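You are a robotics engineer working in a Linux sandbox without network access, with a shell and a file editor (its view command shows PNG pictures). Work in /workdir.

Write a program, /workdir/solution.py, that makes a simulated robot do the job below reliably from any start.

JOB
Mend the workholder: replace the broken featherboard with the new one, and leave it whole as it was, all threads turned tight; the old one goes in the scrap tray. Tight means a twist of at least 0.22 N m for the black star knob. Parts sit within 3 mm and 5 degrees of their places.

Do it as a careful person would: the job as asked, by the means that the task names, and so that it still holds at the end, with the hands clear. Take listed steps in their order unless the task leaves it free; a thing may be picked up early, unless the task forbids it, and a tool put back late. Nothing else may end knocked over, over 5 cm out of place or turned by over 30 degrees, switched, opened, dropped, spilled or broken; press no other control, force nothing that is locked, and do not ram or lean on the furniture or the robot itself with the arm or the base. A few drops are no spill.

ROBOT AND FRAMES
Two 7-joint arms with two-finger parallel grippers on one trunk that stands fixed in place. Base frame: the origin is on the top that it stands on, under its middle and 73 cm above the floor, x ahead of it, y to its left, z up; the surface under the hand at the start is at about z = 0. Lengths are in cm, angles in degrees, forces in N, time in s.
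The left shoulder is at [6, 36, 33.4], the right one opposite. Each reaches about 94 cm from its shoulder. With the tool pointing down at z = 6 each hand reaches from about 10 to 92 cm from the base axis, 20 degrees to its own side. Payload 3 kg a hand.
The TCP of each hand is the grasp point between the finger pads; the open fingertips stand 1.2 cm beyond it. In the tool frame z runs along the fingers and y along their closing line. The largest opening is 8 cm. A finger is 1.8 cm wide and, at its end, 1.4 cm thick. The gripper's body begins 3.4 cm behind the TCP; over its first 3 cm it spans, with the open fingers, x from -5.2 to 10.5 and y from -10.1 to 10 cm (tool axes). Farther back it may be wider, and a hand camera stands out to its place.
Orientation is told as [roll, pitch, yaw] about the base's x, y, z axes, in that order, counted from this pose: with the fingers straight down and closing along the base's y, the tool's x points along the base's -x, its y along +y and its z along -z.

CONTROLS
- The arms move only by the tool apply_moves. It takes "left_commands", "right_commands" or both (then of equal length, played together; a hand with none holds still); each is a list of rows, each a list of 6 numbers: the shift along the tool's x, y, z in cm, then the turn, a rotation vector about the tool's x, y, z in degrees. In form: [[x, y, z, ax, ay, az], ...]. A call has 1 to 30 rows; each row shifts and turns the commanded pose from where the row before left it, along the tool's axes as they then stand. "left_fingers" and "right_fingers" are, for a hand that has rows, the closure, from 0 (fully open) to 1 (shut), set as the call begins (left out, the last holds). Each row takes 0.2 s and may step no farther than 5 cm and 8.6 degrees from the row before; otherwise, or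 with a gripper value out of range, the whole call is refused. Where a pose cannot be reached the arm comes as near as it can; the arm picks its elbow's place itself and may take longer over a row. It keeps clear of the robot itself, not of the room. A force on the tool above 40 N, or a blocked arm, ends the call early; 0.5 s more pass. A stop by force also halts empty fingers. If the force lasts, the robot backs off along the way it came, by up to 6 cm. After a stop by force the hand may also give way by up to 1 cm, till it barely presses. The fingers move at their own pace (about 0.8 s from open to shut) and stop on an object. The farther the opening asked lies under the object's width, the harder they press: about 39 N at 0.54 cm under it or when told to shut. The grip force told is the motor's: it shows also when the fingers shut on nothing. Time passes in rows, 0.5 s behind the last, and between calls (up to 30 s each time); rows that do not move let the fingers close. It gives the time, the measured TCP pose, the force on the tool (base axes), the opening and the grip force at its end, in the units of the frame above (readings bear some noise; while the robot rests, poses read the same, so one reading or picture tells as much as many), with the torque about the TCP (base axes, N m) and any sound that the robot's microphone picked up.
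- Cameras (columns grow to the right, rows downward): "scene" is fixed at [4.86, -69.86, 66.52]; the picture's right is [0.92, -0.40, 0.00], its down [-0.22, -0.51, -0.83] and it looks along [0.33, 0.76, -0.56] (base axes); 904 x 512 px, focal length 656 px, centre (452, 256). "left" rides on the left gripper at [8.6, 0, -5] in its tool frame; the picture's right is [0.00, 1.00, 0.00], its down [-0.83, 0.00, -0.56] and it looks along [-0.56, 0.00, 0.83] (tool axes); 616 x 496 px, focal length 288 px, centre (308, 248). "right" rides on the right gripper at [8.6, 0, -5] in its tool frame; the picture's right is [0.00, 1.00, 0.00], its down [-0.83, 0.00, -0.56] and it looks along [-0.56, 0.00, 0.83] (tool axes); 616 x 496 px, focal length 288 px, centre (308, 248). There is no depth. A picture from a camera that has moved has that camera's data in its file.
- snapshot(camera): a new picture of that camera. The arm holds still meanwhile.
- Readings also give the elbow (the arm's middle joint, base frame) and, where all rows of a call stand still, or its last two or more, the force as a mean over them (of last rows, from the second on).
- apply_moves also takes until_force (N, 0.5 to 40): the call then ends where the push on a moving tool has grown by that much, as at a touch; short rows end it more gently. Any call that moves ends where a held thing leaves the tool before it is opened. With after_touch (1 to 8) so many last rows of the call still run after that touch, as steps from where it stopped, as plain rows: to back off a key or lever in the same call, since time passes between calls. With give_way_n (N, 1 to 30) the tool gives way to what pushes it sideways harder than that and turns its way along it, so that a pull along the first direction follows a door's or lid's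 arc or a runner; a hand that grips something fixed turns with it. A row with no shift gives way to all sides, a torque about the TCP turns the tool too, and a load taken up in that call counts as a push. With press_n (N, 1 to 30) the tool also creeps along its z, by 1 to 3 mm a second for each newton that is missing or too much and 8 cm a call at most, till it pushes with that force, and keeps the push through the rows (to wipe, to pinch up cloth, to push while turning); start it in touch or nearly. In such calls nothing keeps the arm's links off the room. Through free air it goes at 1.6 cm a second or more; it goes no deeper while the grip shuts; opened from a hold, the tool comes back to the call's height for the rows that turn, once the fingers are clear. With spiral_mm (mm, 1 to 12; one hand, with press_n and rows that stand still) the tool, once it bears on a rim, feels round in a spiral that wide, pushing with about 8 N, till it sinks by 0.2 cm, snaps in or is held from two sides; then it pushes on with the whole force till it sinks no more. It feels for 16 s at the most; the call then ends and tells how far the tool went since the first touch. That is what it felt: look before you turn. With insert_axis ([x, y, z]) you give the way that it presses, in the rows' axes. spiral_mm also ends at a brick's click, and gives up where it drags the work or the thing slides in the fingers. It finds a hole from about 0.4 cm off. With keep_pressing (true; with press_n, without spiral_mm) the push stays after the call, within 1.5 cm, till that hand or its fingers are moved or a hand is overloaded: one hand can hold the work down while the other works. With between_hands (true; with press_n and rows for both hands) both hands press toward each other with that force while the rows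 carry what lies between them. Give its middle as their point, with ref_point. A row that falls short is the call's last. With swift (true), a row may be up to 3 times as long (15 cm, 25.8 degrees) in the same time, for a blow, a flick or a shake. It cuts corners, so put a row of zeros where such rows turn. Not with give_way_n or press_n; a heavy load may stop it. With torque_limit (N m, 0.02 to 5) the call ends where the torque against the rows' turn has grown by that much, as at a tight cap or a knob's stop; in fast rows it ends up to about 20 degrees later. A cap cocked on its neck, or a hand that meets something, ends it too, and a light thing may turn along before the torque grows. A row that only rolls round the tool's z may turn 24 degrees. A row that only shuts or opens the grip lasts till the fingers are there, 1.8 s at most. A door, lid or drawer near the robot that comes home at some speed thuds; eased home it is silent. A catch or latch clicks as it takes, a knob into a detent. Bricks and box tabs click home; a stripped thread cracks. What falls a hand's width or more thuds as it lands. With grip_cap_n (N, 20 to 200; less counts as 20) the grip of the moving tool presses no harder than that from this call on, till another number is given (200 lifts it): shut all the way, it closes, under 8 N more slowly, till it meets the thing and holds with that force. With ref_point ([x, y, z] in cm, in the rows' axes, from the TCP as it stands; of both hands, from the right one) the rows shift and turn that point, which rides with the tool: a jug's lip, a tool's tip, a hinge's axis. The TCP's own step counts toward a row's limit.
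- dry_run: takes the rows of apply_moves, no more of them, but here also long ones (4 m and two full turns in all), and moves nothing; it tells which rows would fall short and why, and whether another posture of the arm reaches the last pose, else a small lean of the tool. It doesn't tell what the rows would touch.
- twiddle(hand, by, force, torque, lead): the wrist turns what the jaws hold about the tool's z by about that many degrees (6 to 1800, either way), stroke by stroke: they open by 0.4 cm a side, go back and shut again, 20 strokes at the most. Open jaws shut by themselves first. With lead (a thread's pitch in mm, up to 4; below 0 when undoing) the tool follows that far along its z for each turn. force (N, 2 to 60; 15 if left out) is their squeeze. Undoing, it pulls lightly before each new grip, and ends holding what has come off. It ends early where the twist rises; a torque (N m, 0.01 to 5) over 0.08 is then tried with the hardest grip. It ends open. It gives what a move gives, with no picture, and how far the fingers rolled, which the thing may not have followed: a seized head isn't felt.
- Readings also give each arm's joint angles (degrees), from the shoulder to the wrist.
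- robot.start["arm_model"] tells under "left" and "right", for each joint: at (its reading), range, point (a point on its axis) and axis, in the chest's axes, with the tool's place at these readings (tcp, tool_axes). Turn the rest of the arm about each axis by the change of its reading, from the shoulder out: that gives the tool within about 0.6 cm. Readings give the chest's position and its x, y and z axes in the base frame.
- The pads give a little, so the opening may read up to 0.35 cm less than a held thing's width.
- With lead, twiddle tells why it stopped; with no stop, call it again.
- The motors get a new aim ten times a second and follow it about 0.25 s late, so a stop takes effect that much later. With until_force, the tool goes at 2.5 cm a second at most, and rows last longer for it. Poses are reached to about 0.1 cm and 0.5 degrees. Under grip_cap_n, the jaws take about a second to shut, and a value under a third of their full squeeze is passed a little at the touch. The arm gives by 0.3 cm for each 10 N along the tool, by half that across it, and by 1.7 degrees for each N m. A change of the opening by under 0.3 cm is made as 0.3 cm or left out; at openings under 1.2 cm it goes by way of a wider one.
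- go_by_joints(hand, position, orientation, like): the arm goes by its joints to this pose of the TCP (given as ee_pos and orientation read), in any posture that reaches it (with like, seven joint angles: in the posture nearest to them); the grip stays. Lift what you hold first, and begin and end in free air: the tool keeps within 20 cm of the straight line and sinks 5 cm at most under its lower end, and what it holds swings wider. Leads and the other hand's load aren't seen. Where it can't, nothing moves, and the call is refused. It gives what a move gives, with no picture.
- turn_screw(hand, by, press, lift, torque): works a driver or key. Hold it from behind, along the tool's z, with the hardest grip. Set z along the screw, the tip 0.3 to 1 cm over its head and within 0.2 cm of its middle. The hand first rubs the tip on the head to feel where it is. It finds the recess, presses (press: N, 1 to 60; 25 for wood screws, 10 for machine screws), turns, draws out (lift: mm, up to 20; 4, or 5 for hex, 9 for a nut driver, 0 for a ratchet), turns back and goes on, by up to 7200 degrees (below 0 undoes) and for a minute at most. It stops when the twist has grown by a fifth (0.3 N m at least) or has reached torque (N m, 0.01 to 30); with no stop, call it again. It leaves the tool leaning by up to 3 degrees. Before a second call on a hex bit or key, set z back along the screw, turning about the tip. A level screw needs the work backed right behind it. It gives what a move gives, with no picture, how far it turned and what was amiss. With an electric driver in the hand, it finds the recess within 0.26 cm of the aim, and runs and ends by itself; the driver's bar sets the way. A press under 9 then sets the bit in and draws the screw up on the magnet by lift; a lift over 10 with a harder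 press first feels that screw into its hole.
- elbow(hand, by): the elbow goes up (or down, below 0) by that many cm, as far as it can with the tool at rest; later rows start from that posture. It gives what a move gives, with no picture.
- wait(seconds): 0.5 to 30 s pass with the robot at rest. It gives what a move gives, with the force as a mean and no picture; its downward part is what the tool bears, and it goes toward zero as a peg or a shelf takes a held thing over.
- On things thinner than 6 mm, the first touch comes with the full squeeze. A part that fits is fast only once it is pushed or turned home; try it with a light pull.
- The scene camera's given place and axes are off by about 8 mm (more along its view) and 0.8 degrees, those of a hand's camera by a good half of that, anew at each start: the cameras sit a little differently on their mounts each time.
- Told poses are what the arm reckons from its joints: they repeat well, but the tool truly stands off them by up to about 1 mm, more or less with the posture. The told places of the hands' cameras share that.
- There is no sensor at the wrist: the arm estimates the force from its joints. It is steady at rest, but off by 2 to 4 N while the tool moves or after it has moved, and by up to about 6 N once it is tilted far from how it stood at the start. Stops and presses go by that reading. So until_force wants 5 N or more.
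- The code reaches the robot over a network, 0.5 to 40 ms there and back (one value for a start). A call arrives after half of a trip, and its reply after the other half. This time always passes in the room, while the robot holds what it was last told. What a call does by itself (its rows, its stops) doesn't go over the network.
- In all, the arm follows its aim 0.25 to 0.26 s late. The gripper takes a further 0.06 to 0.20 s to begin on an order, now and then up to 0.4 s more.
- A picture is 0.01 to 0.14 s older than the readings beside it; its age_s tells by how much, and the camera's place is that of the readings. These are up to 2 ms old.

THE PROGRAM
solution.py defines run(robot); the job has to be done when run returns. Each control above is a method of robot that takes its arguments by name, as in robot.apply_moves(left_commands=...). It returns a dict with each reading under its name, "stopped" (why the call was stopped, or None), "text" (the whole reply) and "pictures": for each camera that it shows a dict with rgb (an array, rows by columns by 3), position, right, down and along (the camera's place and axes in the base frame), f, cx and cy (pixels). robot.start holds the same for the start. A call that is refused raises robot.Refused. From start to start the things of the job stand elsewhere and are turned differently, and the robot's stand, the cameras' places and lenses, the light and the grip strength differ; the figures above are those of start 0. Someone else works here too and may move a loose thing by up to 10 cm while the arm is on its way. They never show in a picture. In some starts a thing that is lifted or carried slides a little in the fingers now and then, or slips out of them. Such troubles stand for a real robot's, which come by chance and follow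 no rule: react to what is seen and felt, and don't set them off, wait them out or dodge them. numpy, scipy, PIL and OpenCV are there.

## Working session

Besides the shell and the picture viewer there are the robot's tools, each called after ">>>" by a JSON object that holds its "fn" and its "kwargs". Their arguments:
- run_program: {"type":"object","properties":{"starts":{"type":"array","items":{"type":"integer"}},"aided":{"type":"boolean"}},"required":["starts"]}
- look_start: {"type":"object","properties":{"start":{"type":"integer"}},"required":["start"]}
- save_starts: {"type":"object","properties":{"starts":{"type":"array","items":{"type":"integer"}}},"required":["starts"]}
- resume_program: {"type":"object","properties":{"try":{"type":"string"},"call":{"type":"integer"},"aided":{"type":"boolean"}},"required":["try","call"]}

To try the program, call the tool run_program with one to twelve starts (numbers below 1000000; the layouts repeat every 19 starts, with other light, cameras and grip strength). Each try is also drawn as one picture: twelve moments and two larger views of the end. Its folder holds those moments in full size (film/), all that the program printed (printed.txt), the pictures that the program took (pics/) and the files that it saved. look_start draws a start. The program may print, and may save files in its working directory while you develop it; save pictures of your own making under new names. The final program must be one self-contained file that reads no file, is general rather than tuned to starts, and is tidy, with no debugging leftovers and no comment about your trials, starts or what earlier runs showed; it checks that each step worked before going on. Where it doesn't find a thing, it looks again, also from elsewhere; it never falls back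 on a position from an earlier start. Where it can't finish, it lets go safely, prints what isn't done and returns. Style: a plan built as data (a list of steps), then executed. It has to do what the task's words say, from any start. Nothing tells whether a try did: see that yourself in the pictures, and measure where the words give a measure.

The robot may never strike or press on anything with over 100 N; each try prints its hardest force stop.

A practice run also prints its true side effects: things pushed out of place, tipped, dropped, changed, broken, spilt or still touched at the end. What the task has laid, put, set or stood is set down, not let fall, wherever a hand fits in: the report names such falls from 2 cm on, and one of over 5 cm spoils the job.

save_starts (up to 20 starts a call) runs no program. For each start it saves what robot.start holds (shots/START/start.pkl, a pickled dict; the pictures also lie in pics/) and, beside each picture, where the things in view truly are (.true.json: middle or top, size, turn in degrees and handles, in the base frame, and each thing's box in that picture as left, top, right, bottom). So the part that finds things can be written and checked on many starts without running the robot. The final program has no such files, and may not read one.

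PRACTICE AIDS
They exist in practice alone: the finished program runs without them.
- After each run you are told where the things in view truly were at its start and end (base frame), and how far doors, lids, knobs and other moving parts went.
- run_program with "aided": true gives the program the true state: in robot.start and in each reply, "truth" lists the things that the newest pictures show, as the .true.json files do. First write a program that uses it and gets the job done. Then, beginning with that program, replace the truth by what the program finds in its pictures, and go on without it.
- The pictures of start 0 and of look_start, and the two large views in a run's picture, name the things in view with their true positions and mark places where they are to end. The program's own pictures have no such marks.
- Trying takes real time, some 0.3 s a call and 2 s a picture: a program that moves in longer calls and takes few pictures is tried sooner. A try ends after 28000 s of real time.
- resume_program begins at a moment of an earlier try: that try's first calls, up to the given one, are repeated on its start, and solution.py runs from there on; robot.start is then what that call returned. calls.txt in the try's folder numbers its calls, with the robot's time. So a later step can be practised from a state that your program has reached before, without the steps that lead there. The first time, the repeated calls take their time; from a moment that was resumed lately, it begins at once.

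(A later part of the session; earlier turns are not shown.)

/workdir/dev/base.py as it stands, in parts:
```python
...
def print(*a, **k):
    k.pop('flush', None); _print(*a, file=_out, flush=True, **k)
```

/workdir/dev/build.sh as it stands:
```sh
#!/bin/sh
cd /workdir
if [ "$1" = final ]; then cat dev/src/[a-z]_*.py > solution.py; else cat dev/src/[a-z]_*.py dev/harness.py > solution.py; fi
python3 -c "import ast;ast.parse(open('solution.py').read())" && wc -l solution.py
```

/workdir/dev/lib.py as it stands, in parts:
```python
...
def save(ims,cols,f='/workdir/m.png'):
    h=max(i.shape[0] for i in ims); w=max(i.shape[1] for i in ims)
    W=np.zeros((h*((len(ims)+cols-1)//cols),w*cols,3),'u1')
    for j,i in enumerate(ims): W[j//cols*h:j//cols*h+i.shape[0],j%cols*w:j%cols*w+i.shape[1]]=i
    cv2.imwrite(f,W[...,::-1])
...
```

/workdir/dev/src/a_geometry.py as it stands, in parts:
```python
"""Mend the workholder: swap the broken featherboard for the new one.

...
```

```bash
cd /workdir; for s in 0 1 2 3 5 7 9 10 12 13 14 16; do echo "== $s  last truth: $(grep ' T new featherboard' runs/042_start$s/log.txt | tail -1)"; grep -E "!!|> route|look_round|out of reach" runs/042_start$s/log.txt | grep -v INJECT | sed -E "s/ cpu .*//; s/featherboard/fb/g; s/[(),']//g; s/ +/ /g" | cut -c1-150; done
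```

```text
== 0  last truth:       T new featherboard 23.8 13.2 0.7 -116.0 0
 > route new fb table right 11.0 [7.52 -0.0 -0.21] -0.0 150.0 [18.37 -13.5 6.35] 30.9 72.6
!! REFUSED go_by_joints it found no way there; nothing moved
 > look_round new fb 0.91 False [39.39 -28.81 1.4] -113.1 180.0
 > route new fb table right 6.4 [-0.52 0.0 -0.21] 180.0 150.0 [20.53 14.48 11.81] -107.9 73.9
 X [right hand out of reach approached as far as the arm can: row 4 row 4: the arm is stretched; short by 0.8 cm and 0.0 degrees]
 > look_round new fb 0.94 False [25.33 16.3 -0.0] -115.4 0.0
== 1  last truth:       T new featherboard 35.5 -32.7 0.7 158.0 0
 > route new fb table right 8.9 [-0.52 0.0 -0.21] 180.0 150.0 [35.44 -30.4 11.81] 161.9 73.9
!! REFUSED go_by_joints it found no way there; nothing moved
 > look_round new fb 0.91 False [38.1 -36.79 1.4] 116.0 180.0
 > route new fb table right 6.4 [-0.52 0.0 -0.21] 180.0 150.0 [35.64 -30.51 11.81] 162.0 73.9
!! REFUSED go_by_joints it found no way there; nothing moved
 > look_round new fb 0.94 False [38.58 -33.92 0.0] 157.7 0.0
== 2  last truth:       T new featherboard 26.0 -7.4 0.7 -175.0 0
 > route new fb table left 8.9 [-0.52 0.0 -0.21] 180.0 150.0 [25.4 -3.35 11.81] -18.1 73.9
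!! REFUSED go_by_joints it found no way there; nothing moved
 > look_round new fb 0.93 False [30.79 -8.81 1.4] 153.1 180.0
 > route new fb table left 6.4 [-0.52 0.0 -0.21] 180.0 150.0 [25.46 -3.54 11.81] -18.2 73.9
!! REFUSED go_by_joints it found no way there; nothing moved
 > look_round new fb 0.97 False [29.45 -7.19 -0.0] -175.1 0.0
== 3  last truth:       T new featherboard 41.7 -35.5 0.7 -107.0 0
 > route new fb table right 8.9 [-0.52 0.0 -0.21] 180.0 150.0 [20.55 -11.6 11.81] -108.0 73.9
!! TROUBLE in take new fb table : the new fb left the fingers
 > look_round new fb 0.94 False [42.59 -32.16 0.0] -107.0 0.0
== 5  last truth:       T new featherboard 25.8 -10.3 0.7 -175.0 0
 > route new fb table right 8.9 [-0.52 0.0 -0.21] 180.0 150.0 [20.56 13.46 11.81] -108.2 73.9
!! TROUBLE in set_down right table : the new fb cannot go to the table as it is held
!! TROUBLE in set_down right table : the new fb cannot go to the table as it is held
 > look_round new fb 0.91 False [32.71 -17.09 1.4] 114.0 180.0
 > look_round new fb 0.96 False [32.73 -17.09 1.4] 114.1 180.0
 > route new fb table left 6.9 [-0.52 0.0 -0.21] 180.0 150.0 [20.4 13.58 11.81] -108.1 73.9
!! REFUSED go_by_joints it found no way there; nothing moved
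 > look_round new fb 0.96 False [29.27 -10.08 0.0] -174.8 0.0
== 7  last truth:       T new featherboard 35.9 7.1 0.7 155.0 0
 > route new fb table right 11.0 [7.52 -0.0 -0.21] -0.0 150.0 [35.34 9.51 6.35] -149.3 72.6
!! REFUSED go_by_joints it found no way there; nothing moved
 > look_round new fb 0.86 False [35.5 8.75 1.4] -19.6 180.0
 > route new fb table right 6.4 [-0.52 0.0 -0.21] 180.0 150.0 [25.77 11.44 11.81] -17.8 73.9
!! REFUSED go_by_joints it found no way there; nothing moved
 > look_round new fb 0.93 False [39.22 5.65 -0.0] 155.4 0.0
== 9  last truth:       T new featherboard 30.0 35.5 0.7 -100.0 0
 > route new fb table left 16.4 [-0.52 0.0 -0.21] 180.0 150.0 [27.62 33.96 11.81] 57.0 73.9
 > look_round new fb 0.95 False [32.62 37.55 1.4] -139.2 180.0
 > route new fb table left 8.7 [-0.52 0.0 -0.21] 180.0 150.0 [27.62 33.96 11.81] 57.0 73.9
!! REFUSED go_by_joints it found no way there; nothing moved
 > look_round new fb 0.93 False [30.7 38.86 0.0] -100.3 0.0
== 10  last truth:       T new featherboard 41.9 -41.3 0.7 -91.0 0
 > route new fb table right 9.5 [-0.52 0.0 -0.21] 180.0 150.0 [20.64 -11.52 11.81] -108.0 73.9
!! TROUBLE in take new fb table : the new fb left the fingers
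 > look_round new fb 0.66 False [49.36 -31.51 2.6] -163.0 73.2
 > look_round new fb 0.69 False [48.98 -31.84 2.56] -162.8 77.7
 > route new fb table right 5.2 [0.0 1.05 0.7] 180.0 90.0 [20.4 -5.5 2.34] 89.9 60.0
 > look_round new fb 0.91 False [41.85 -37.85 0.0] -90.8 0.0
== 12  last truth:       T new featherboard 42.0 -39.0 0.7 153.0 0
 > route new fb table left 21.0 [-0.52 0.0 -0.21] 180.0 150.0 [20.57 -11.64 11.81] -108.0 73.9
!! REFUSED go_by_joints it found no way there; nothing moved
 > look_round new fb 0.93 False [43.97 -35.52 1.4] -122.3 180.0
 > route new fb table right 9.3 [-0.52 0.0 -0.21] 180.0 150.0 [20.57 -11.64 11.81] -108.0 73.9
 > look_round new fb 0.93 False [44.98 -40.45 0.0] 153.1 0.0
== 13  last truth:       T new featherboard 32.7 12.0 0.7 155.0 0
 > route new fb table left 17.2 [7.95 -0.0 -0.25] -0.0 135.0 [24.56 16.57 5.63] -137.2 57.8
 > look_round new fb 0.91 False [34.46 10.54 1.4] -13.6 180.0
 > route new fb table right 8.9 [-0.52 0.0 -0.21] 180.0 150.0 [30.56 16.57 11.81] -18.1 73.9
 > look_round new fb 0.91 False [35.81 10.52 -0.0] 154.6 0.0
== 14  last truth:       T new featherboard 39.5 -32.2 0.7 -102.0 0
 > route new fb table right 8.9 [-0.52 0.0 -0.21] 180.0 150.0 [20.56 14.4 11.81] -108.0 73.9
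!! TROUBLE in set_down right table : the new fb cannot go to the table as it is held
!! TROUBLE in set_down right table : the new fb cannot go to the table as it is held
 > look_round new fb 0.94 False [21.61 -23.66 1.4] 92.3 180.0
 > look_round new fb 0.94 False [21.61 -23.64 1.4] 92.3 180.0
 > route new fb table right 8.5 [7.52 -0.0 -0.21] -0.0 150.0 [18.43 -13.48 6.35] 31.0 72.6
!! REFUSED go_by_joints it found no way there; nothing moved
 > look_round new fb 0.92 False [40.35 -28.91 -0.0] -101.8 0.0
== 16  last truth:       T new featherboard 24.8 -2.1 0.7 90.0 0
 > route new fb table right 14.2 [7.52 -0.0 -0.21] -0.0 150.0 [20.38 -9.5 6.35] -89.2 72.6
!! TROUBLE in take new fb table : something is in the way of the new fb
 > look_round new fb 0.94 False [22.06 -34.95 0.0] 77.8 0.0
 > route new fb table right 14.2 [8.02 0.0 2.48] 0.0 30.0 None
!! TROUBLE in set_down right table : the new fb left the fingers
 > look_round new fb 0.97 False [24.72 -5.56 0.0] 90.4 0.0
```

```bash
cd /workdir && dev/build.sh final && cp solution.py dev/final_v3.py && awk 'length > 120' solution.py | wc -l && grep -c -E "open\(|pickle|truth|INJECT|_say" solution.py; diff dev/final_v2.py solution.py
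```

```text
2063 solution.py
0
0
260a261,267
> def tip_shape():
>     """The slanted end of a featherboard, which alone shows which way up it lies."""
>     shape = board_shape()
>     shape.edges = shape.edges[shape.edges[:, 0, 0] > 10.7]
>     return shape
> 
> 
338c345
< BOARD_WAYS = (360, (0, 180, 90, -90), (75, 105))
---
> BOARD_WAYS = (360, (0, 180, 90, -90), (82, 105))
344a352
> BOARD_TIP = Kind(tip_shape(), ANY, ANY, ANY)
1433c1441
<         """Opens the fingers a little and takes them away, slanted ones first along their length."""
---
>         """Opens the fingers a little and takes them away, slanted ones first along their length as far as they can."""
1436c1444,1445
<             self.steer(arm, arm.aim @ pose(z=-9 * length(arm.aim[:2, 2])))
---
>             arm.glide(arm.aim @ pose(z=-9 * length(arm.aim[:2, 2])))
>             arm.settle()
1526a1536,1537
>         if score > FOUND and part.kind in (NEW_BOARD, ORANGE_BOARD) and not part.on_studs:
>             self.see_way_up(arm, part, views)
1527a1539,1548
> 
>     def see_way_up(self, arm, board, views):
>         """Notes which face of a board lies on top, with more views of its tip till that is plain."""
>         ways = np.array([board.frame, board.frame @ pose(z=1.4, roll=180)])
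>         tip = Thing(board.name, BOARD_TIP, board.frame)
>         for turn in (0, 90, -90):
>             if np.ptp(edge_match(views, BOARD_TIP, ways, 0.15)) < 0.25:
>                 view = self.view_of(arm, tip, self.over(arm, tip, 18, turn))
>                 views = views + [view] if view else views
>         board.frame = ways[np.argmax(edge_match(views, BOARD_TIP, ways, 0.15) + 0.05 * ways[:, 2, 2])]
```

>>> {"fn": "run_program", "kwargs": {"starts": [400,401,402,403,404,405,406,407,408,409,410,411], "aided": false}}

```text
start 400: the program ran to its end; ended at 1018 s after 494 calls; force stops 1, the hardest at 40 N; side effects: none; picture: runs/043_start400/film.png
truly, at the start (base frame, cm): new featherboard middle [31.0, -30.3, 0.7], turned -103.0 degrees; walnut spacer middle [35.5, 0.5, 4.2], turned -90.0 degrees; orange featherboard middle [35.5, -2.9, 5.9], turned -90.0 degrees; thick brass washer middle [35.5, 4.5, 7.0], turned -90.0 degrees; thick brass washer middle [35.5, -3.5, 7.0], turned -90.0 degrees; black star knob middle [35.5, 4.5, 8.7], turned -90.0 degrees; black star knob middle [35.5, -3.5, 8.7], turned -90.0 degrees; broken featherboard middle [35.5, -2.9, 2.5], turned -90.0 degrees; featherboard leaflet middle [55.6, -3.5, 13.3], turned -82.0 degrees
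truly, at the end (base frame, cm): new featherboard middle [35.4, -3.0, 2.5], turned -90.0 degrees; walnut spacer middle [35.6, 0.5, 4.2], turned -90.0 degrees; orange featherboard middle [35.6, -2.9, 5.9], turned -90.0 degrees; thick brass washer middle [35.6, 4.5, 7.0], turned -91.0 degrees; thick brass washer middle [35.6, -3.5, 7.0], turned -82.0 degrees; black star knob middle [35.5, 4.5, 8.7], turned 115.0 degrees; black star knob middle [35.5, -3.5, 8.7], turned -124.0 degrees; broken featherboard middle [25.4, 18.1, 1.1], turned -166.0 degrees; feather scrap top [25.2, 18.2, 0.4], turned -75.0 degrees
The workholder is mended.

start 401: the program ran to its end; ended at 1218 s after 556 calls; force stops 0; side effects: none; picture: runs/043_start401/film.png
truly, at the start (base frame, cm): new featherboard middle [29.2, -1.4, 0.7], turned 121.0 degrees; walnut spacer middle [35.5, 25.5, 4.2], turned -90.0 degrees; orange featherboard middle [35.5, 22.1, 5.9], turned -90.0 degrees; thick brass washer middle [35.5, 29.5, 7.0], turned -90.0 degrees; thick brass washer middle [35.5, 21.5, 7.0], turned -90.0 degrees; black star knob middle [35.5, 29.5, 8.7], turned -90.0 degrees; black star knob middle [35.5, 21.5, 8.7], turned -90.0 degrees; broken featherboard middle [35.5, 22.1, 2.5], turned -90.0 degrees; feather scrap top [36.4, 50.4, 0.4], turned -90.0 degrees; featherboard leaflet middle [57.9, 18.5, 13.3], turned -102.0 degrees; scrap tray middle [36.4, 50.4, 1.5], turned -90.0 degrees
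truly, at the end (base frame, cm): new featherboard middle [35.4, 22.0, 2.5], turned -90.0 degrees; walnut spacer middle [35.5, 25.6, 4.2], turned -90.0 degrees; orange featherboard middle [35.5, 22.1, 5.9], turned -90.0 degrees; thick brass washer middle [35.6, 29.5, 7.0], turned -90.0 degrees; thick brass washer middle [35.5, 21.5, 7.0], turned 154.0 degrees; black star knob middle [35.5, 29.5, 8.7], turned 172.0 degrees; black star knob middle [35.5, 21.5, 8.7], turned 150.0 degrees; broken featherboard middle [36.5, 50.6, 1.1], turned -1.0 degrees; feather scrap top [36.4, 50.4, 0.4], turned -90.0 degrees
The workholder is mended.

start 402: the program ran to its end; ended at 966 s after 473 calls; force stops 0; side effects: none; picture: runs/043_start402/film.png
truly, at the start (base frame, cm): new featherboard middle [41.0, -37.4, 0.7], turned -111.0 degrees; walnut spacer middle [40.5, -4.5, 4.2], turned -90.0 degrees; orange featherboard middle [40.5, -7.9, 5.9], turned -90.0 degrees; thick brass washer middle [40.5, -0.5, 7.0], turned -90.0 degrees; thick brass washer middle [40.5, -8.5, 7.0], turned -90.0 degrees; black star knob middle [40.5, -0.5, 8.7], turned -90.0 degrees; black star knob middle [40.5, -8.5, 8.7], turned -90.0 degrees; broken featherboard middle [40.5, -7.9, 2.5], turned -90.0 degrees; featherboard leaflet middle [64.6, 4.1, 13.3], turned -93.0 degrees
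truly, at the end (base frame, cm): new featherboard middle [40.5, -8.0, 2.5], turned -90.0 degrees; walnut spacer middle [40.6, -4.4, 4.2], turned -90.0 degrees; orange featherboard middle [40.5, -7.9, 5.9], turned -90.0 degrees; thick brass washer middle [40.6, -0.5, 7.0], turned -91.0 degrees; thick brass washer middle [40.6, -8.5, 7.0], turned -96.0 degrees; black star knob middle [40.5, -0.5, 8.7], turned 110.0 degrees; black star knob middle [40.5, -8.5, 8.7], turned -61.0 degrees; broken featherboard middle [34.2, 23.7, 1.1], turned -160.0 degrees; feather scrap top [34.1, 23.5, 0.4], turned -70.0 degrees
The workholder is mended.

start 403: the program ran to its end; ended at 1231 s after 538 calls; force stops 2, the hardest at 40 N; side effects: none; picture: runs/043_start403/film.png
truly, at the start (base frame, cm): new featherboard middle [11.6, 14.8, 0.7], turned 51.0 degrees; walnut spacer middle [25.5, 3.5, 4.2], turned -135.0 degrees; orange featherboard middle [23.0, 1.1, 5.9], turned -135.0 degrees; thick brass washer middle [28.3, 6.4, 7.0], turned -135.0 degrees; thick brass washer middle [22.6, 0.7, 7.0], turned -135.0 degrees; black star knob middle [28.3, 6.4, 8.7], turned -135.0 degrees; black star knob middle [22.6, 0.7, 8.7], turned -135.0 degrees; broken featherboard middle [23.0, 1.1, 2.5], turned -135.0 degrees; feather scrap top [42.5, 27.6, 0.4], turned -165.0 degrees; featherboard leaflet middle [44.9, -12.9, 13.3], turned -135.0 degrees; scrap tray middle [42.5, 27.6, 1.5], turned -165.0 degrees
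truly, at the end (base frame, cm): new featherboard middle [23.1, 1.1, 2.5], turned -135.0 degrees; walnut spacer middle [25.5, 3.5, 4.2], turned -135.0 degrees; orange featherboard middle [23.1, 1.1, 5.9], turned -135.0 degrees; thick brass washer middle [28.3, 6.3, 7.0], turned -135.0 degrees; thick brass washer middle [22.6, 0.7, 7.0], turned -82.0 degrees; black star knob middle [28.3, 6.4, 8.7], turned -52.0 degrees; black star knob middle [22.6, 0.7, 8.7], turned -171.0 degrees; broken featherboard middle [42.9, 27.7, 1.1], turned 105.0 degrees; feather scrap top [42.5, 27.6, 0.4], turned -165.0 degrees
The workholder is mended.

start 404: the program ran to its end; ended at 1035 s after 492 calls; force stops 1, the hardest at 40 N; side effects: none; picture: runs/043_start404/film.png
truly, at the start (base frame, cm): new featherboard middle [41.5, -14.9, 0.7], turned -60.0 degrees; walnut spacer middle [40.5, 20.5, 4.2], turned -90.0 degrees; orange featherboard middle [40.5, 17.1, 5.9], turned -90.0 degrees; thick brass washer middle [40.5, 24.5, 7.0], turned -90.0 degrees; thick brass washer middle [40.5, 16.5, 7.0], turned -90.0 degrees; black star knob middle [40.5, 24.5, 8.7], turned -90.0 degrees; black star knob middle [40.5, 16.5, 8.7], turned -90.0 degrees; broken featherboard middle [40.5, 17.1, 2.5], turned -90.0 degrees; feather scrap top [35.3, 40.2, 0.4], turned -68.0 degrees; scrap tray middle [35.3, 40.2, 1.5], turned -68.0 degrees; featherboard leaflet middle [64.0, 26.2, 13.3], turned -90.0 degrees
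truly, at the end (base frame, cm): new featherboard middle [40.5, 17.0, 2.5], turned -91.0 degrees; walnut spacer middle [40.5, 20.5, 4.2], turned -90.0 degrees; orange featherboard middle [40.4, 17.0, 5.9], turned -90.0 degrees; thick brass washer middle [40.5, 24.5, 7.0], turned -95.0 degrees; thick brass washer middle [40.5, 16.6, 7.0], turned -97.0 degrees; black star knob middle [40.5, 24.5, 8.7], turned 55.0 degrees; black star knob middle [40.5, 16.5, 8.7], turned 53.0 degrees; broken featherboard middle [35.2, 40.0, 1.1], turned -159.0 degrees; feather scrap top [35.3, 40.2, 0.4], turned -68.0 degrees
The workholder is mended.

start 405: the program ran to its end; ended at 973 s after 461 calls; force stops 1, the hardest at 40 N; side effects: none; picture: runs/043_start405/film.png
truly, at the start (base frame, cm): new featherboard middle [38.8, -21.6, 0.7], turned -75.0 degrees; walnut spacer middle [40.5, 10.5, 4.2], turned -90.0 degrees; orange featherboard middle [40.5, 7.1, 5.9], turned -90.0 degrees; thick brass washer middle [40.5, 14.5, 7.0], turned -90.0 degrees; thick brass washer middle [40.5, 6.5, 7.0], turned -90.0 degrees; black star knob middle [40.5, 14.5, 8.7], turned -90.0 degrees; black star knob middle [40.5, 6.5, 8.7], turned -90.0 degrees; broken featherboard middle [40.5, 7.1, 2.5], turned -90.0 degrees; feather scrap top [53.0, 32.4, 0.4], turned -95.0 degrees; featherboard leaflet middle [63.6, 1.5, 13.3], turned -94.0 degrees; scrap tray middle [53.0, 32.4, 1.5], turned -95.0 degrees
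truly, at the end (base frame, cm): new featherboard middle [40.5, 7.0, 2.5], turned -90.0 degrees; walnut spacer middle [40.5, 10.6, 4.2], turned -91.0 degrees; orange featherboard middle [40.5, 7.2, 5.9], turned -90.0 degrees; thick brass washer middle [40.6, 14.5, 7.0], turned -90.0 degrees; thick brass washer middle [40.6, 6.5, 7.0], turned -91.0 degrees; black star knob middle [40.5, 14.5, 8.7], turned -124.0 degrees; black star knob middle [40.5, 6.5, 8.7], turned -124.0 degrees; broken featherboard middle [53.1, 32.3, 1.1], turned -5.0 degrees; feather scrap top [53.0, 32.4, 0.4], turned -95.0 degrees
The workholder is mended.

start 406: the program ran to its end; ended at 1031 s after 491 calls; force stops 1, the hardest at 40 N; side effects: none; picture: runs/043_start406/film.png
truly, at the start (base frame, cm): new featherboard middle [20.7, 11.5, 0.7], turned 50.0 degrees; walnut spacer middle [35.5, 40.5, 4.2], turned -90.0 degrees; orange featherboard middle [35.5, 37.1, 5.9], turned -90.0 degrees; thick brass washer middle [35.5, 44.5, 7.0], turned -90.0 degrees; thick brass washer middle [35.5, 36.5, 7.0], turned -90.0 degrees; black star knob middle [35.5, 44.5, 8.7], turned -90.0 degrees; black star knob middle [35.5, 36.5, 8.7], turned -90.0 degrees; broken featherboard middle [35.5, 37.1, 2.5], turned -90.0 degrees; featherboard leaflet middle [59.2, 44.4, 13.3], turned -91.0 degrees; scrap tray middle [21.7, 65.9, 1.5], turned -56.0 degrees
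truly, at the end (base frame, cm): new featherboard middle [35.6, 37.1, 2.5], turned -90.0 degrees; walnut spacer middle [35.4, 40.5, 4.2], turned -90.0 degrees; orange featherboard middle [35.6, 37.1, 5.9], turned -90.0 degrees; thick brass washer middle [35.5, 44.4, 7.0], turned 11.0 degrees; thick brass washer middle [35.6, 36.5, 7.0], turned -30.0 degrees; black star knob middle [35.5, 44.5, 8.7], turned -2.0 degrees; black star knob middle [35.5, 36.5, 8.7], turned 88.0 degrees; broken featherboard middle [21.4, 66.1, 1.1], turned -147.0 degrees; feather scrap top [21.7, 65.9, 0.4], turned -56.0 degrees
The workholder is mended.

start 407: the program ran to its end; ended at 939 s after 468 calls; force stops 0; side effects: none; picture: runs/043_start407/film.png
truly, at the start (base frame, cm): new featherboard middle [34.2, -27.4, 0.7], turned 164.0 degrees; walnut spacer middle [40.5, -4.5, 4.2], turned -90.0 degrees; orange featherboard middle [40.5, -7.9, 5.9], turned -90.0 degrees; thick brass washer middle [40.5, -0.5, 7.0], turned -90.0 degrees; thick brass washer middle [40.5, -8.5, 7.0], turned -90.0 degrees; black star knob middle [40.5, -0.5, 8.7], turned -90.0 degrees; black star knob middle [40.5, -8.5, 8.7], turned -90.0 degrees; broken featherboard middle [40.5, -7.9, 2.5], turned -90.0 degrees; feather scrap top [26.7, 17.8, 0.4], turned -87.0 degrees; featherboard leaflet middle [60.6, -8.4, 13.3], turned -77.0 degrees; scrap tray middle [26.7, 17.8, 1.5], turned -87.0 degrees
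truly, at the end (base frame, cm): new featherboard middle [40.5, -8.0, 2.5], turned -90.0 degrees; walnut spacer middle [40.5, -4.5, 4.2], turned -90.0 degrees; orange featherboard middle [40.6, -7.9, 5.9], turned -90.0 degrees; thick brass washer middle [40.5, -0.6, 7.0], turned -88.0 degrees; thick brass washer middle [40.5, -8.5, 7.0], turned -97.0 degrees; black star knob middle [40.5, -0.5, 8.7], turned 117.0 degrees; black star knob middle [40.5, -8.5, 8.7], turned -120.0 degrees; broken featherboard middle [26.9, 17.6, 1.1], turned -177.0 degrees; feather scrap top [26.7, 17.8, 0.4], turned -87.0 degrees
The workholder is mended.

start 408: the program ran to its end; ended at 1125 s after 502 calls; force stops 0; side effects: none; picture: runs/043_start408/film.png
truly, at the start (base frame, cm): new featherboard middle [19.6, -15.2, 0.7], turned 140.0 degrees; walnut spacer middle [32.5, 10.6, 4.2], turned -135.0 degrees; orange featherboard middle [30.1, 8.2, 5.9], turned -135.0 degrees; thick brass washer middle [35.4, 13.4, 7.0], turned -135.0 degrees; thick brass washer middle [29.7, 7.8, 7.0], turned -135.0 degrees; black star knob middle [35.4, 13.4, 8.7], turned -135.0 degrees; black star knob middle [29.7, 7.8, 8.7], turned -135.0 degrees; broken featherboard middle [30.1, 8.2, 2.5], turned -135.0 degrees; feather scrap top [52.6, 34.3, 0.4], turned -138.0 degrees; scrap tray middle [52.6, 34.3, 1.5], turned -138.0 degrees; featherboard leaflet middle [51.9, -6.4, 13.3], turned -133.0 degrees
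truly, at the end (base frame, cm): new featherboard middle [30.1, 8.1, 2.5], turned -135.0 degrees; walnut spacer middle [32.6, 10.7, 4.2], turned -135.0 degrees; orange featherboard middle [30.1, 8.1, 5.9], turned -134.0 degrees; thick brass washer middle [35.4, 13.4, 7.0], turned -91.0 degrees; thick brass washer middle [29.6, 7.8, 7.0], turned -136.0 degrees; black star knob middle [35.4, 13.4, 8.7], turned -89.0 degrees; black star knob middle [29.7, 7.8, 8.7], turned 72.0 degrees; broken featherboard middle [52.9, 34.4, 1.1], turned -49.0 degrees; feather scrap top [52.6, 34.3, 0.4], turned -138.0 degrees
The workholder is mended.

start 409: the program ran to its end; ended at 1115 s after 507 calls; force stops 0; side effects: none; picture: runs/043_start409/film.png
truly, at the start (base frame, cm): new featherboard middle [43.5, -35.0, 0.7], turned -158.0 degrees; walnut spacer middle [40.5, -4.5, 4.2], turned -90.0 degrees; orange featherboard middle [40.5, -7.9, 5.9], turned -90.0 degrees; thick brass washer middle [40.5, -0.5, 7.0], turned -90.0 degrees; thick brass washer middle [40.5, -8.5, 7.0], turned -90.0 degrees; black star knob middle [40.5, -0.5, 8.7], turned -90.0 degrees; black star knob middle [40.5, -8.5, 8.7], turned -90.0 degrees; broken featherboard middle [40.5, -7.9, 2.5], turned -90.0 degrees; feather scrap top [40.4, 17.8, 0.4], turned -108.0 degrees; featherboard leaflet middle [68.1, -3.4, 13.3], turned -90.0 degrees; scrap tray middle [40.4, 17.8, 1.5], turned -108.0 degrees
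truly, at the end (base frame, cm): new featherboard middle [40.5, -7.9, 2.5], turned -89.0 degrees; walnut spacer middle [40.5, -4.4, 4.2], turned -90.0 degrees; orange featherboard middle [40.6, -8.0, 5.9], turned -90.0 degrees; thick brass washer middle [40.5, -0.4, 7.0], turned -99.0 degrees; thick brass washer middle [40.5, -8.6, 7.0], turned -97.0 degrees; black star knob middle [40.5, -0.5, 8.7], turned 114.0 degrees; black star knob middle [40.5, -8.5, 8.7], turned 59.0 degrees; broken featherboard middle [40.5, 17.9, 1.1], turned -18.0 degrees; feather scrap top [40.4, 17.8, 0.4], turned -108.0 degrees
The workholder is mended.

start 410: the program ran to its end; ended at 1031 s after 478 calls; force stops 0; side effects: none; picture: runs/043_start410/film.png
truly, at the start (base frame, cm): new featherboard middle [27.7, 33.6, 0.7], turned 159.0 degrees; walnut spacer middle [53.7, 31.8, 4.2], turned -135.0 degrees; orange featherboard middle [51.3, 29.4, 5.9], turned -135.0 degrees; thick brass washer middle [56.6, 34.6, 7.0], turned -135.0 degrees; thick brass washer middle [50.9, 29.0, 7.0], turned -135.0 degrees; black star knob middle [56.6, 34.6, 8.7], turned -135.0 degrees; black star knob middle [50.9, 29.0, 8.7], turned -135.0 degrees; broken featherboard middle [51.3, 29.4, 2.5], turned -135.0 degrees; feather scrap top [71.9, 56.3, 0.4], turned -124.0 degrees; featherboard leaflet middle [62.4, 13.4, 13.3], turned -138.0 degrees
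truly, at the end (base frame, cm): new featherboard middle [51.3, 29.4, 2.5], turned -135.0 degrees; walnut spacer middle [53.8, 31.9, 4.2], turned -135.0 degrees; orange featherboard middle [51.3, 29.5, 5.9], turned -135.0 degrees; thick brass washer middle [56.6, 34.6, 7.0], turned -126.0 degrees; thick brass washer middle [50.9, 29.0, 7.0], turned 25.0 degrees; black star knob middle [56.6, 34.6, 8.7], turned 14.0 degrees; black star knob middle [50.9, 29.0, 8.7], turned -108.0 degrees; broken featherboard middle [72.1, 56.4, 1.1], turned -34.0 degrees; feather scrap top [71.9, 56.3, 0.4], turned -124.0 degrees
The workholder is mended.

start 411: the program ran to its end; ended at 1553 s after 584 calls; force stops 0; side effects: none; picture: runs/043_start411/film.png
truly, at the start (base frame, cm): new featherboard middle [26.6, -11.0, 0.7], turned 81.0 degrees; walnut spacer middle [40.5, -4.5, 4.2], turned -90.0 degrees; orange featherboard middle [40.5, -7.9, 5.9], turned -90.0 degrees; thick brass washer middle [40.5, -0.5, 7.0], turned -90.0 degrees; thick brass washer middle [40.5, -8.5, 7.0], turned -90.0 degrees; black star knob middle [40.5, -0.5, 8.7], turned -90.0 degrees; black star knob middle [40.5, -8.5, 8.7], turned -90.0 degrees; broken featherboard middle [40.5, -7.9, 2.5], turned -90.0 degrees; feather scrap top [37.1, 18.2, 0.4], turned -88.0 degrees; featherboard leaflet middle [65.7, -19.2, 13.3], turned -87.0 degrees; scrap tray middle [37.1, 18.2, 1.5], turned -88.0 degrees
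truly, at the end (base frame, cm): new featherboard middle [40.4, -7.9, 2.5], turned -90.0 degrees; walnut spacer middle [40.7, 3.2, 5.4], turned -91.0 degrees; orange featherboard middle [14.4, -14.5, 0.7], turned -90.0 degrees; thick brass washer middle [28.6, -27.0, 0.4], turned -90.0 degrees; thick brass washer middle [40.6, 28.9, 0.4], turned -90.0 degrees; black star knob middle [28.3, 4.5, 1.4], turned 90.0 degrees; black star knob middle [18.4, 3.0, 1.4], turned -152.0 degrees; broken featherboard middle [37.5, 18.9, 1.1], turned -177.0 degrees; feather scrap top [37.3, 18.7, 0.4], turned -87.0 degrees
Stopped: the fingers did not get the spacer, or not it alone. Not done: fit spacer; fit orange featherboard; fit front washer; fit rear washer; screw_on front knob; screw_on rear knob; withdraw
```

View /workdir/runs/043_start411/film.png

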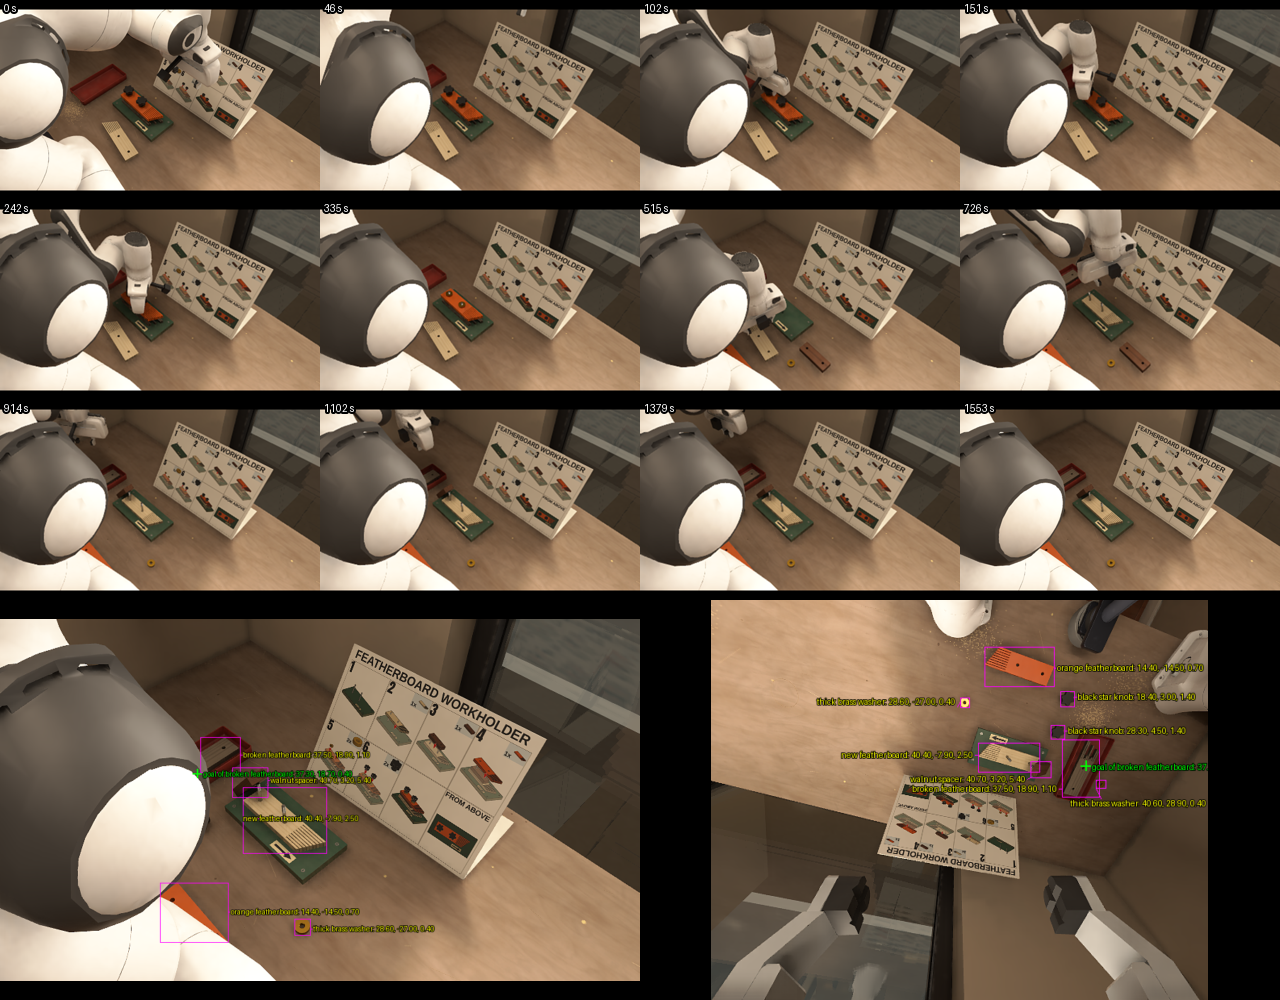

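```bash
cd /workdir && cat > dev/mpics.py <<'E'
import json,glob,sys
from PIL import Image,ImageDraw
run,a,b,cols=sys.argv[1],int(sys.argv[2]),int(sys.argv[3]),int(sys.argv[4])
fs=sorted(glob.glob(f'/workdir/runs/{run}/pics/*.png')); print(len(fs)); fs=fs[a:b]
w=1848//cols; h=w*496//616
W=Image.new('RGB',(w*cols,h*((len(fs)+cols-1)//cols)))
for i,f in enumerate(fs):
    im=Image.open(f).convert('RGB').resize((w,h)); ImageDraw.Draw(im).text((4,4),f'{a+i}:'+f.split('/')[-1][:-4],fill=(255,255,0)); W.paste(im,((i%cols)*w,(i//cols)*h))
W.save('/tmp/m.png')
E
python3 dev/mpics.py 043_start411 20 100 9; awk '{printf "%s:%s%s ",$1,int($2),substr($4,1,1)}' runs/043_start411/calls.txt | cut -c1900-
```

```text
128
a 229:435a 230:439a 231:442g 232:442s 233:447a 234:449a 235:450a 236:452a 237:453a 238:455a 239:457g 240:457s 241:462a 242:464a 243:465a 244:466a 245:471a 246:473g 247:473s 248:479g 249:479s 250:483a 251:485a 252:487a 253:489a 254:490a 255:491a 256:494g 257:494s 258:498s 259:509g 260:509s 261:515a 262:516a 263:519a 264:520a 265:523a 266:525g 267:526s 268:531g 269:537a 270:540a 271:541a 272:542a 273:545g 274:545s 275:550g 276:550s 277:555g 278:555s 279:570g 280:570s 281:574a 282:576g 283:578a 284:580a 285:581a 286:584a 287:586a 288:590g 289:592a 290:592s 291:598a 292:600g 293:603a 294:609a 295:612a 296:613a 297:615a 298:617g 299:617s 300:621a 301:623a 302:623s 303:629a 304:631a 305:635g 306:635s 307:641g 308:641s 309:646g 310:646s 311:664g 312:664s 313:670g 314:670s 315:676g 316:676s 317:688g 318:688s 319:693a 320:695a 321:697a 322:699a 323:701a 324:703a 325:705g 326:706a 327:706s 328:713a 329:714a 330:715a 331:716a 332:717a 333:720g 334:720s 335:725g 336:725s 337:730g 338:730s 339:750g 340:750s 341:755g 342:755s 343:761g 344:761s 345:772g 346:772s 347:776a 348:777a 349:780a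 350:781a 351:784a 352:786g 353:786s 354:791g 355:792a 356:794a 357:794a 358:796a 359:797a 360:801a 361:803a 362:805a 363:807a 364:808a 365:808a 366:808s 367:813g 368:813s 369:818g 370:818s 371:824g 372:824s 373:844g 374:844s 375:850g 376:850s 377:855g 378:855s 379:863g 380:863s 381:867a 382:869a 383:869s 384:875a 385:877a 386:881g 387:881s 388:887g 389:887s 390:892g 391:892s 392:903g 393:903s 394:908g 395:908s 396:913g 397:913s 398:932g 399:932s 400:937g 401:937s 402:943g 403:943s 404:974a 405:980g 406:981a 407:983a 408:984a 409:985a 410:986a 411:987a 412:988g 413:988s 414:994g 415:994s 416:999g 417:999s 418:1019g 419:1019s 420:1024g 421:1024s 422:1030g 423:1030s 424:1058a 425:1064g 426:1065a 427:1067a 428:1068a 429:1069a 430:1070a 431:1071a 432:1072g 433:1072s 434:1077g 435:1077s 436:1083g 437:1083s 438:1102g 439:1102s 440:1107g 441:1107s 442:1112g 443:1112s 444:1120g 445:1120s 446:1124a 447:1125a 448:1125s 449:1132a 450:1134a 451:1138g 452:1138s 453:1143g 454:1143s 455:1148g 456:1148s 457:1171a 458:1173g 459:1174a 460:1176a 461:1177a 462:1178a 463:1179a 464:1180a 465:1183g 466:1183s 467:1186a 468:1188a 469:1188s 470:1193a 471:1195a 472:1199g 473:1199s 474:1204g 475:1204s 476:1209g 477:1209s 478:1226g 479:1226s 480:1232g 481:1232s 482:1237g 483:1237s 484:1245a 485:1247g 486:1249a 487:1251a 488:1252a 489:1253a 490:1254a 491:1255a 492:1259g 493:1259s 494:1265g 495:1265s 496:1270g 497:1270s 498:1288g 499:1288s 500:1293g 501:1293s 502:1298g 503:1298s 504:1309a 505:1313g 506:1315a 507:1317a 508:1319a 509:1321g 510:1321s 511:1326g 512:1326s 513:1331g 514:1331s 515:1348g 516:1348s 517:1353g 518:1353s 519:1358g 520:1358s 521:1365a 522:1367g 523:1368a 524:1371a 525:1372a 526:1373a 527:1373a 528:1375a 529:1379g 530:1379s 531:1384g 532:1384s 533:1389g 534:1389s 535:1406g 536:1406s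 537:1411g 538:1411s 539:1416g 540:1416s 541:1426a 542:1431g 543:1433a 544:1436a 545:1437a 546:1438g 547:1438s 548:1443g 549:1443s 550:1448g 551:1448s 552:1464g 553:1464s 554:1469g 555:1469s 556:1474g 557:1474s 558:1481a 559:1483g 560:1484a 561:1487a 562:1488a 563:1489a 564:1489a 565:1491a 566:1495g 567:1495s 568:1500g 569:1500s 570:1505g 571:1505s 572:1523g 573:1523s 574:1527g 575:1527s 576:1533g 577:1533s 578:1540a 579:1542g 580:1544a 581:1546a 582:1547a 583:1550g 584:1552a 
```

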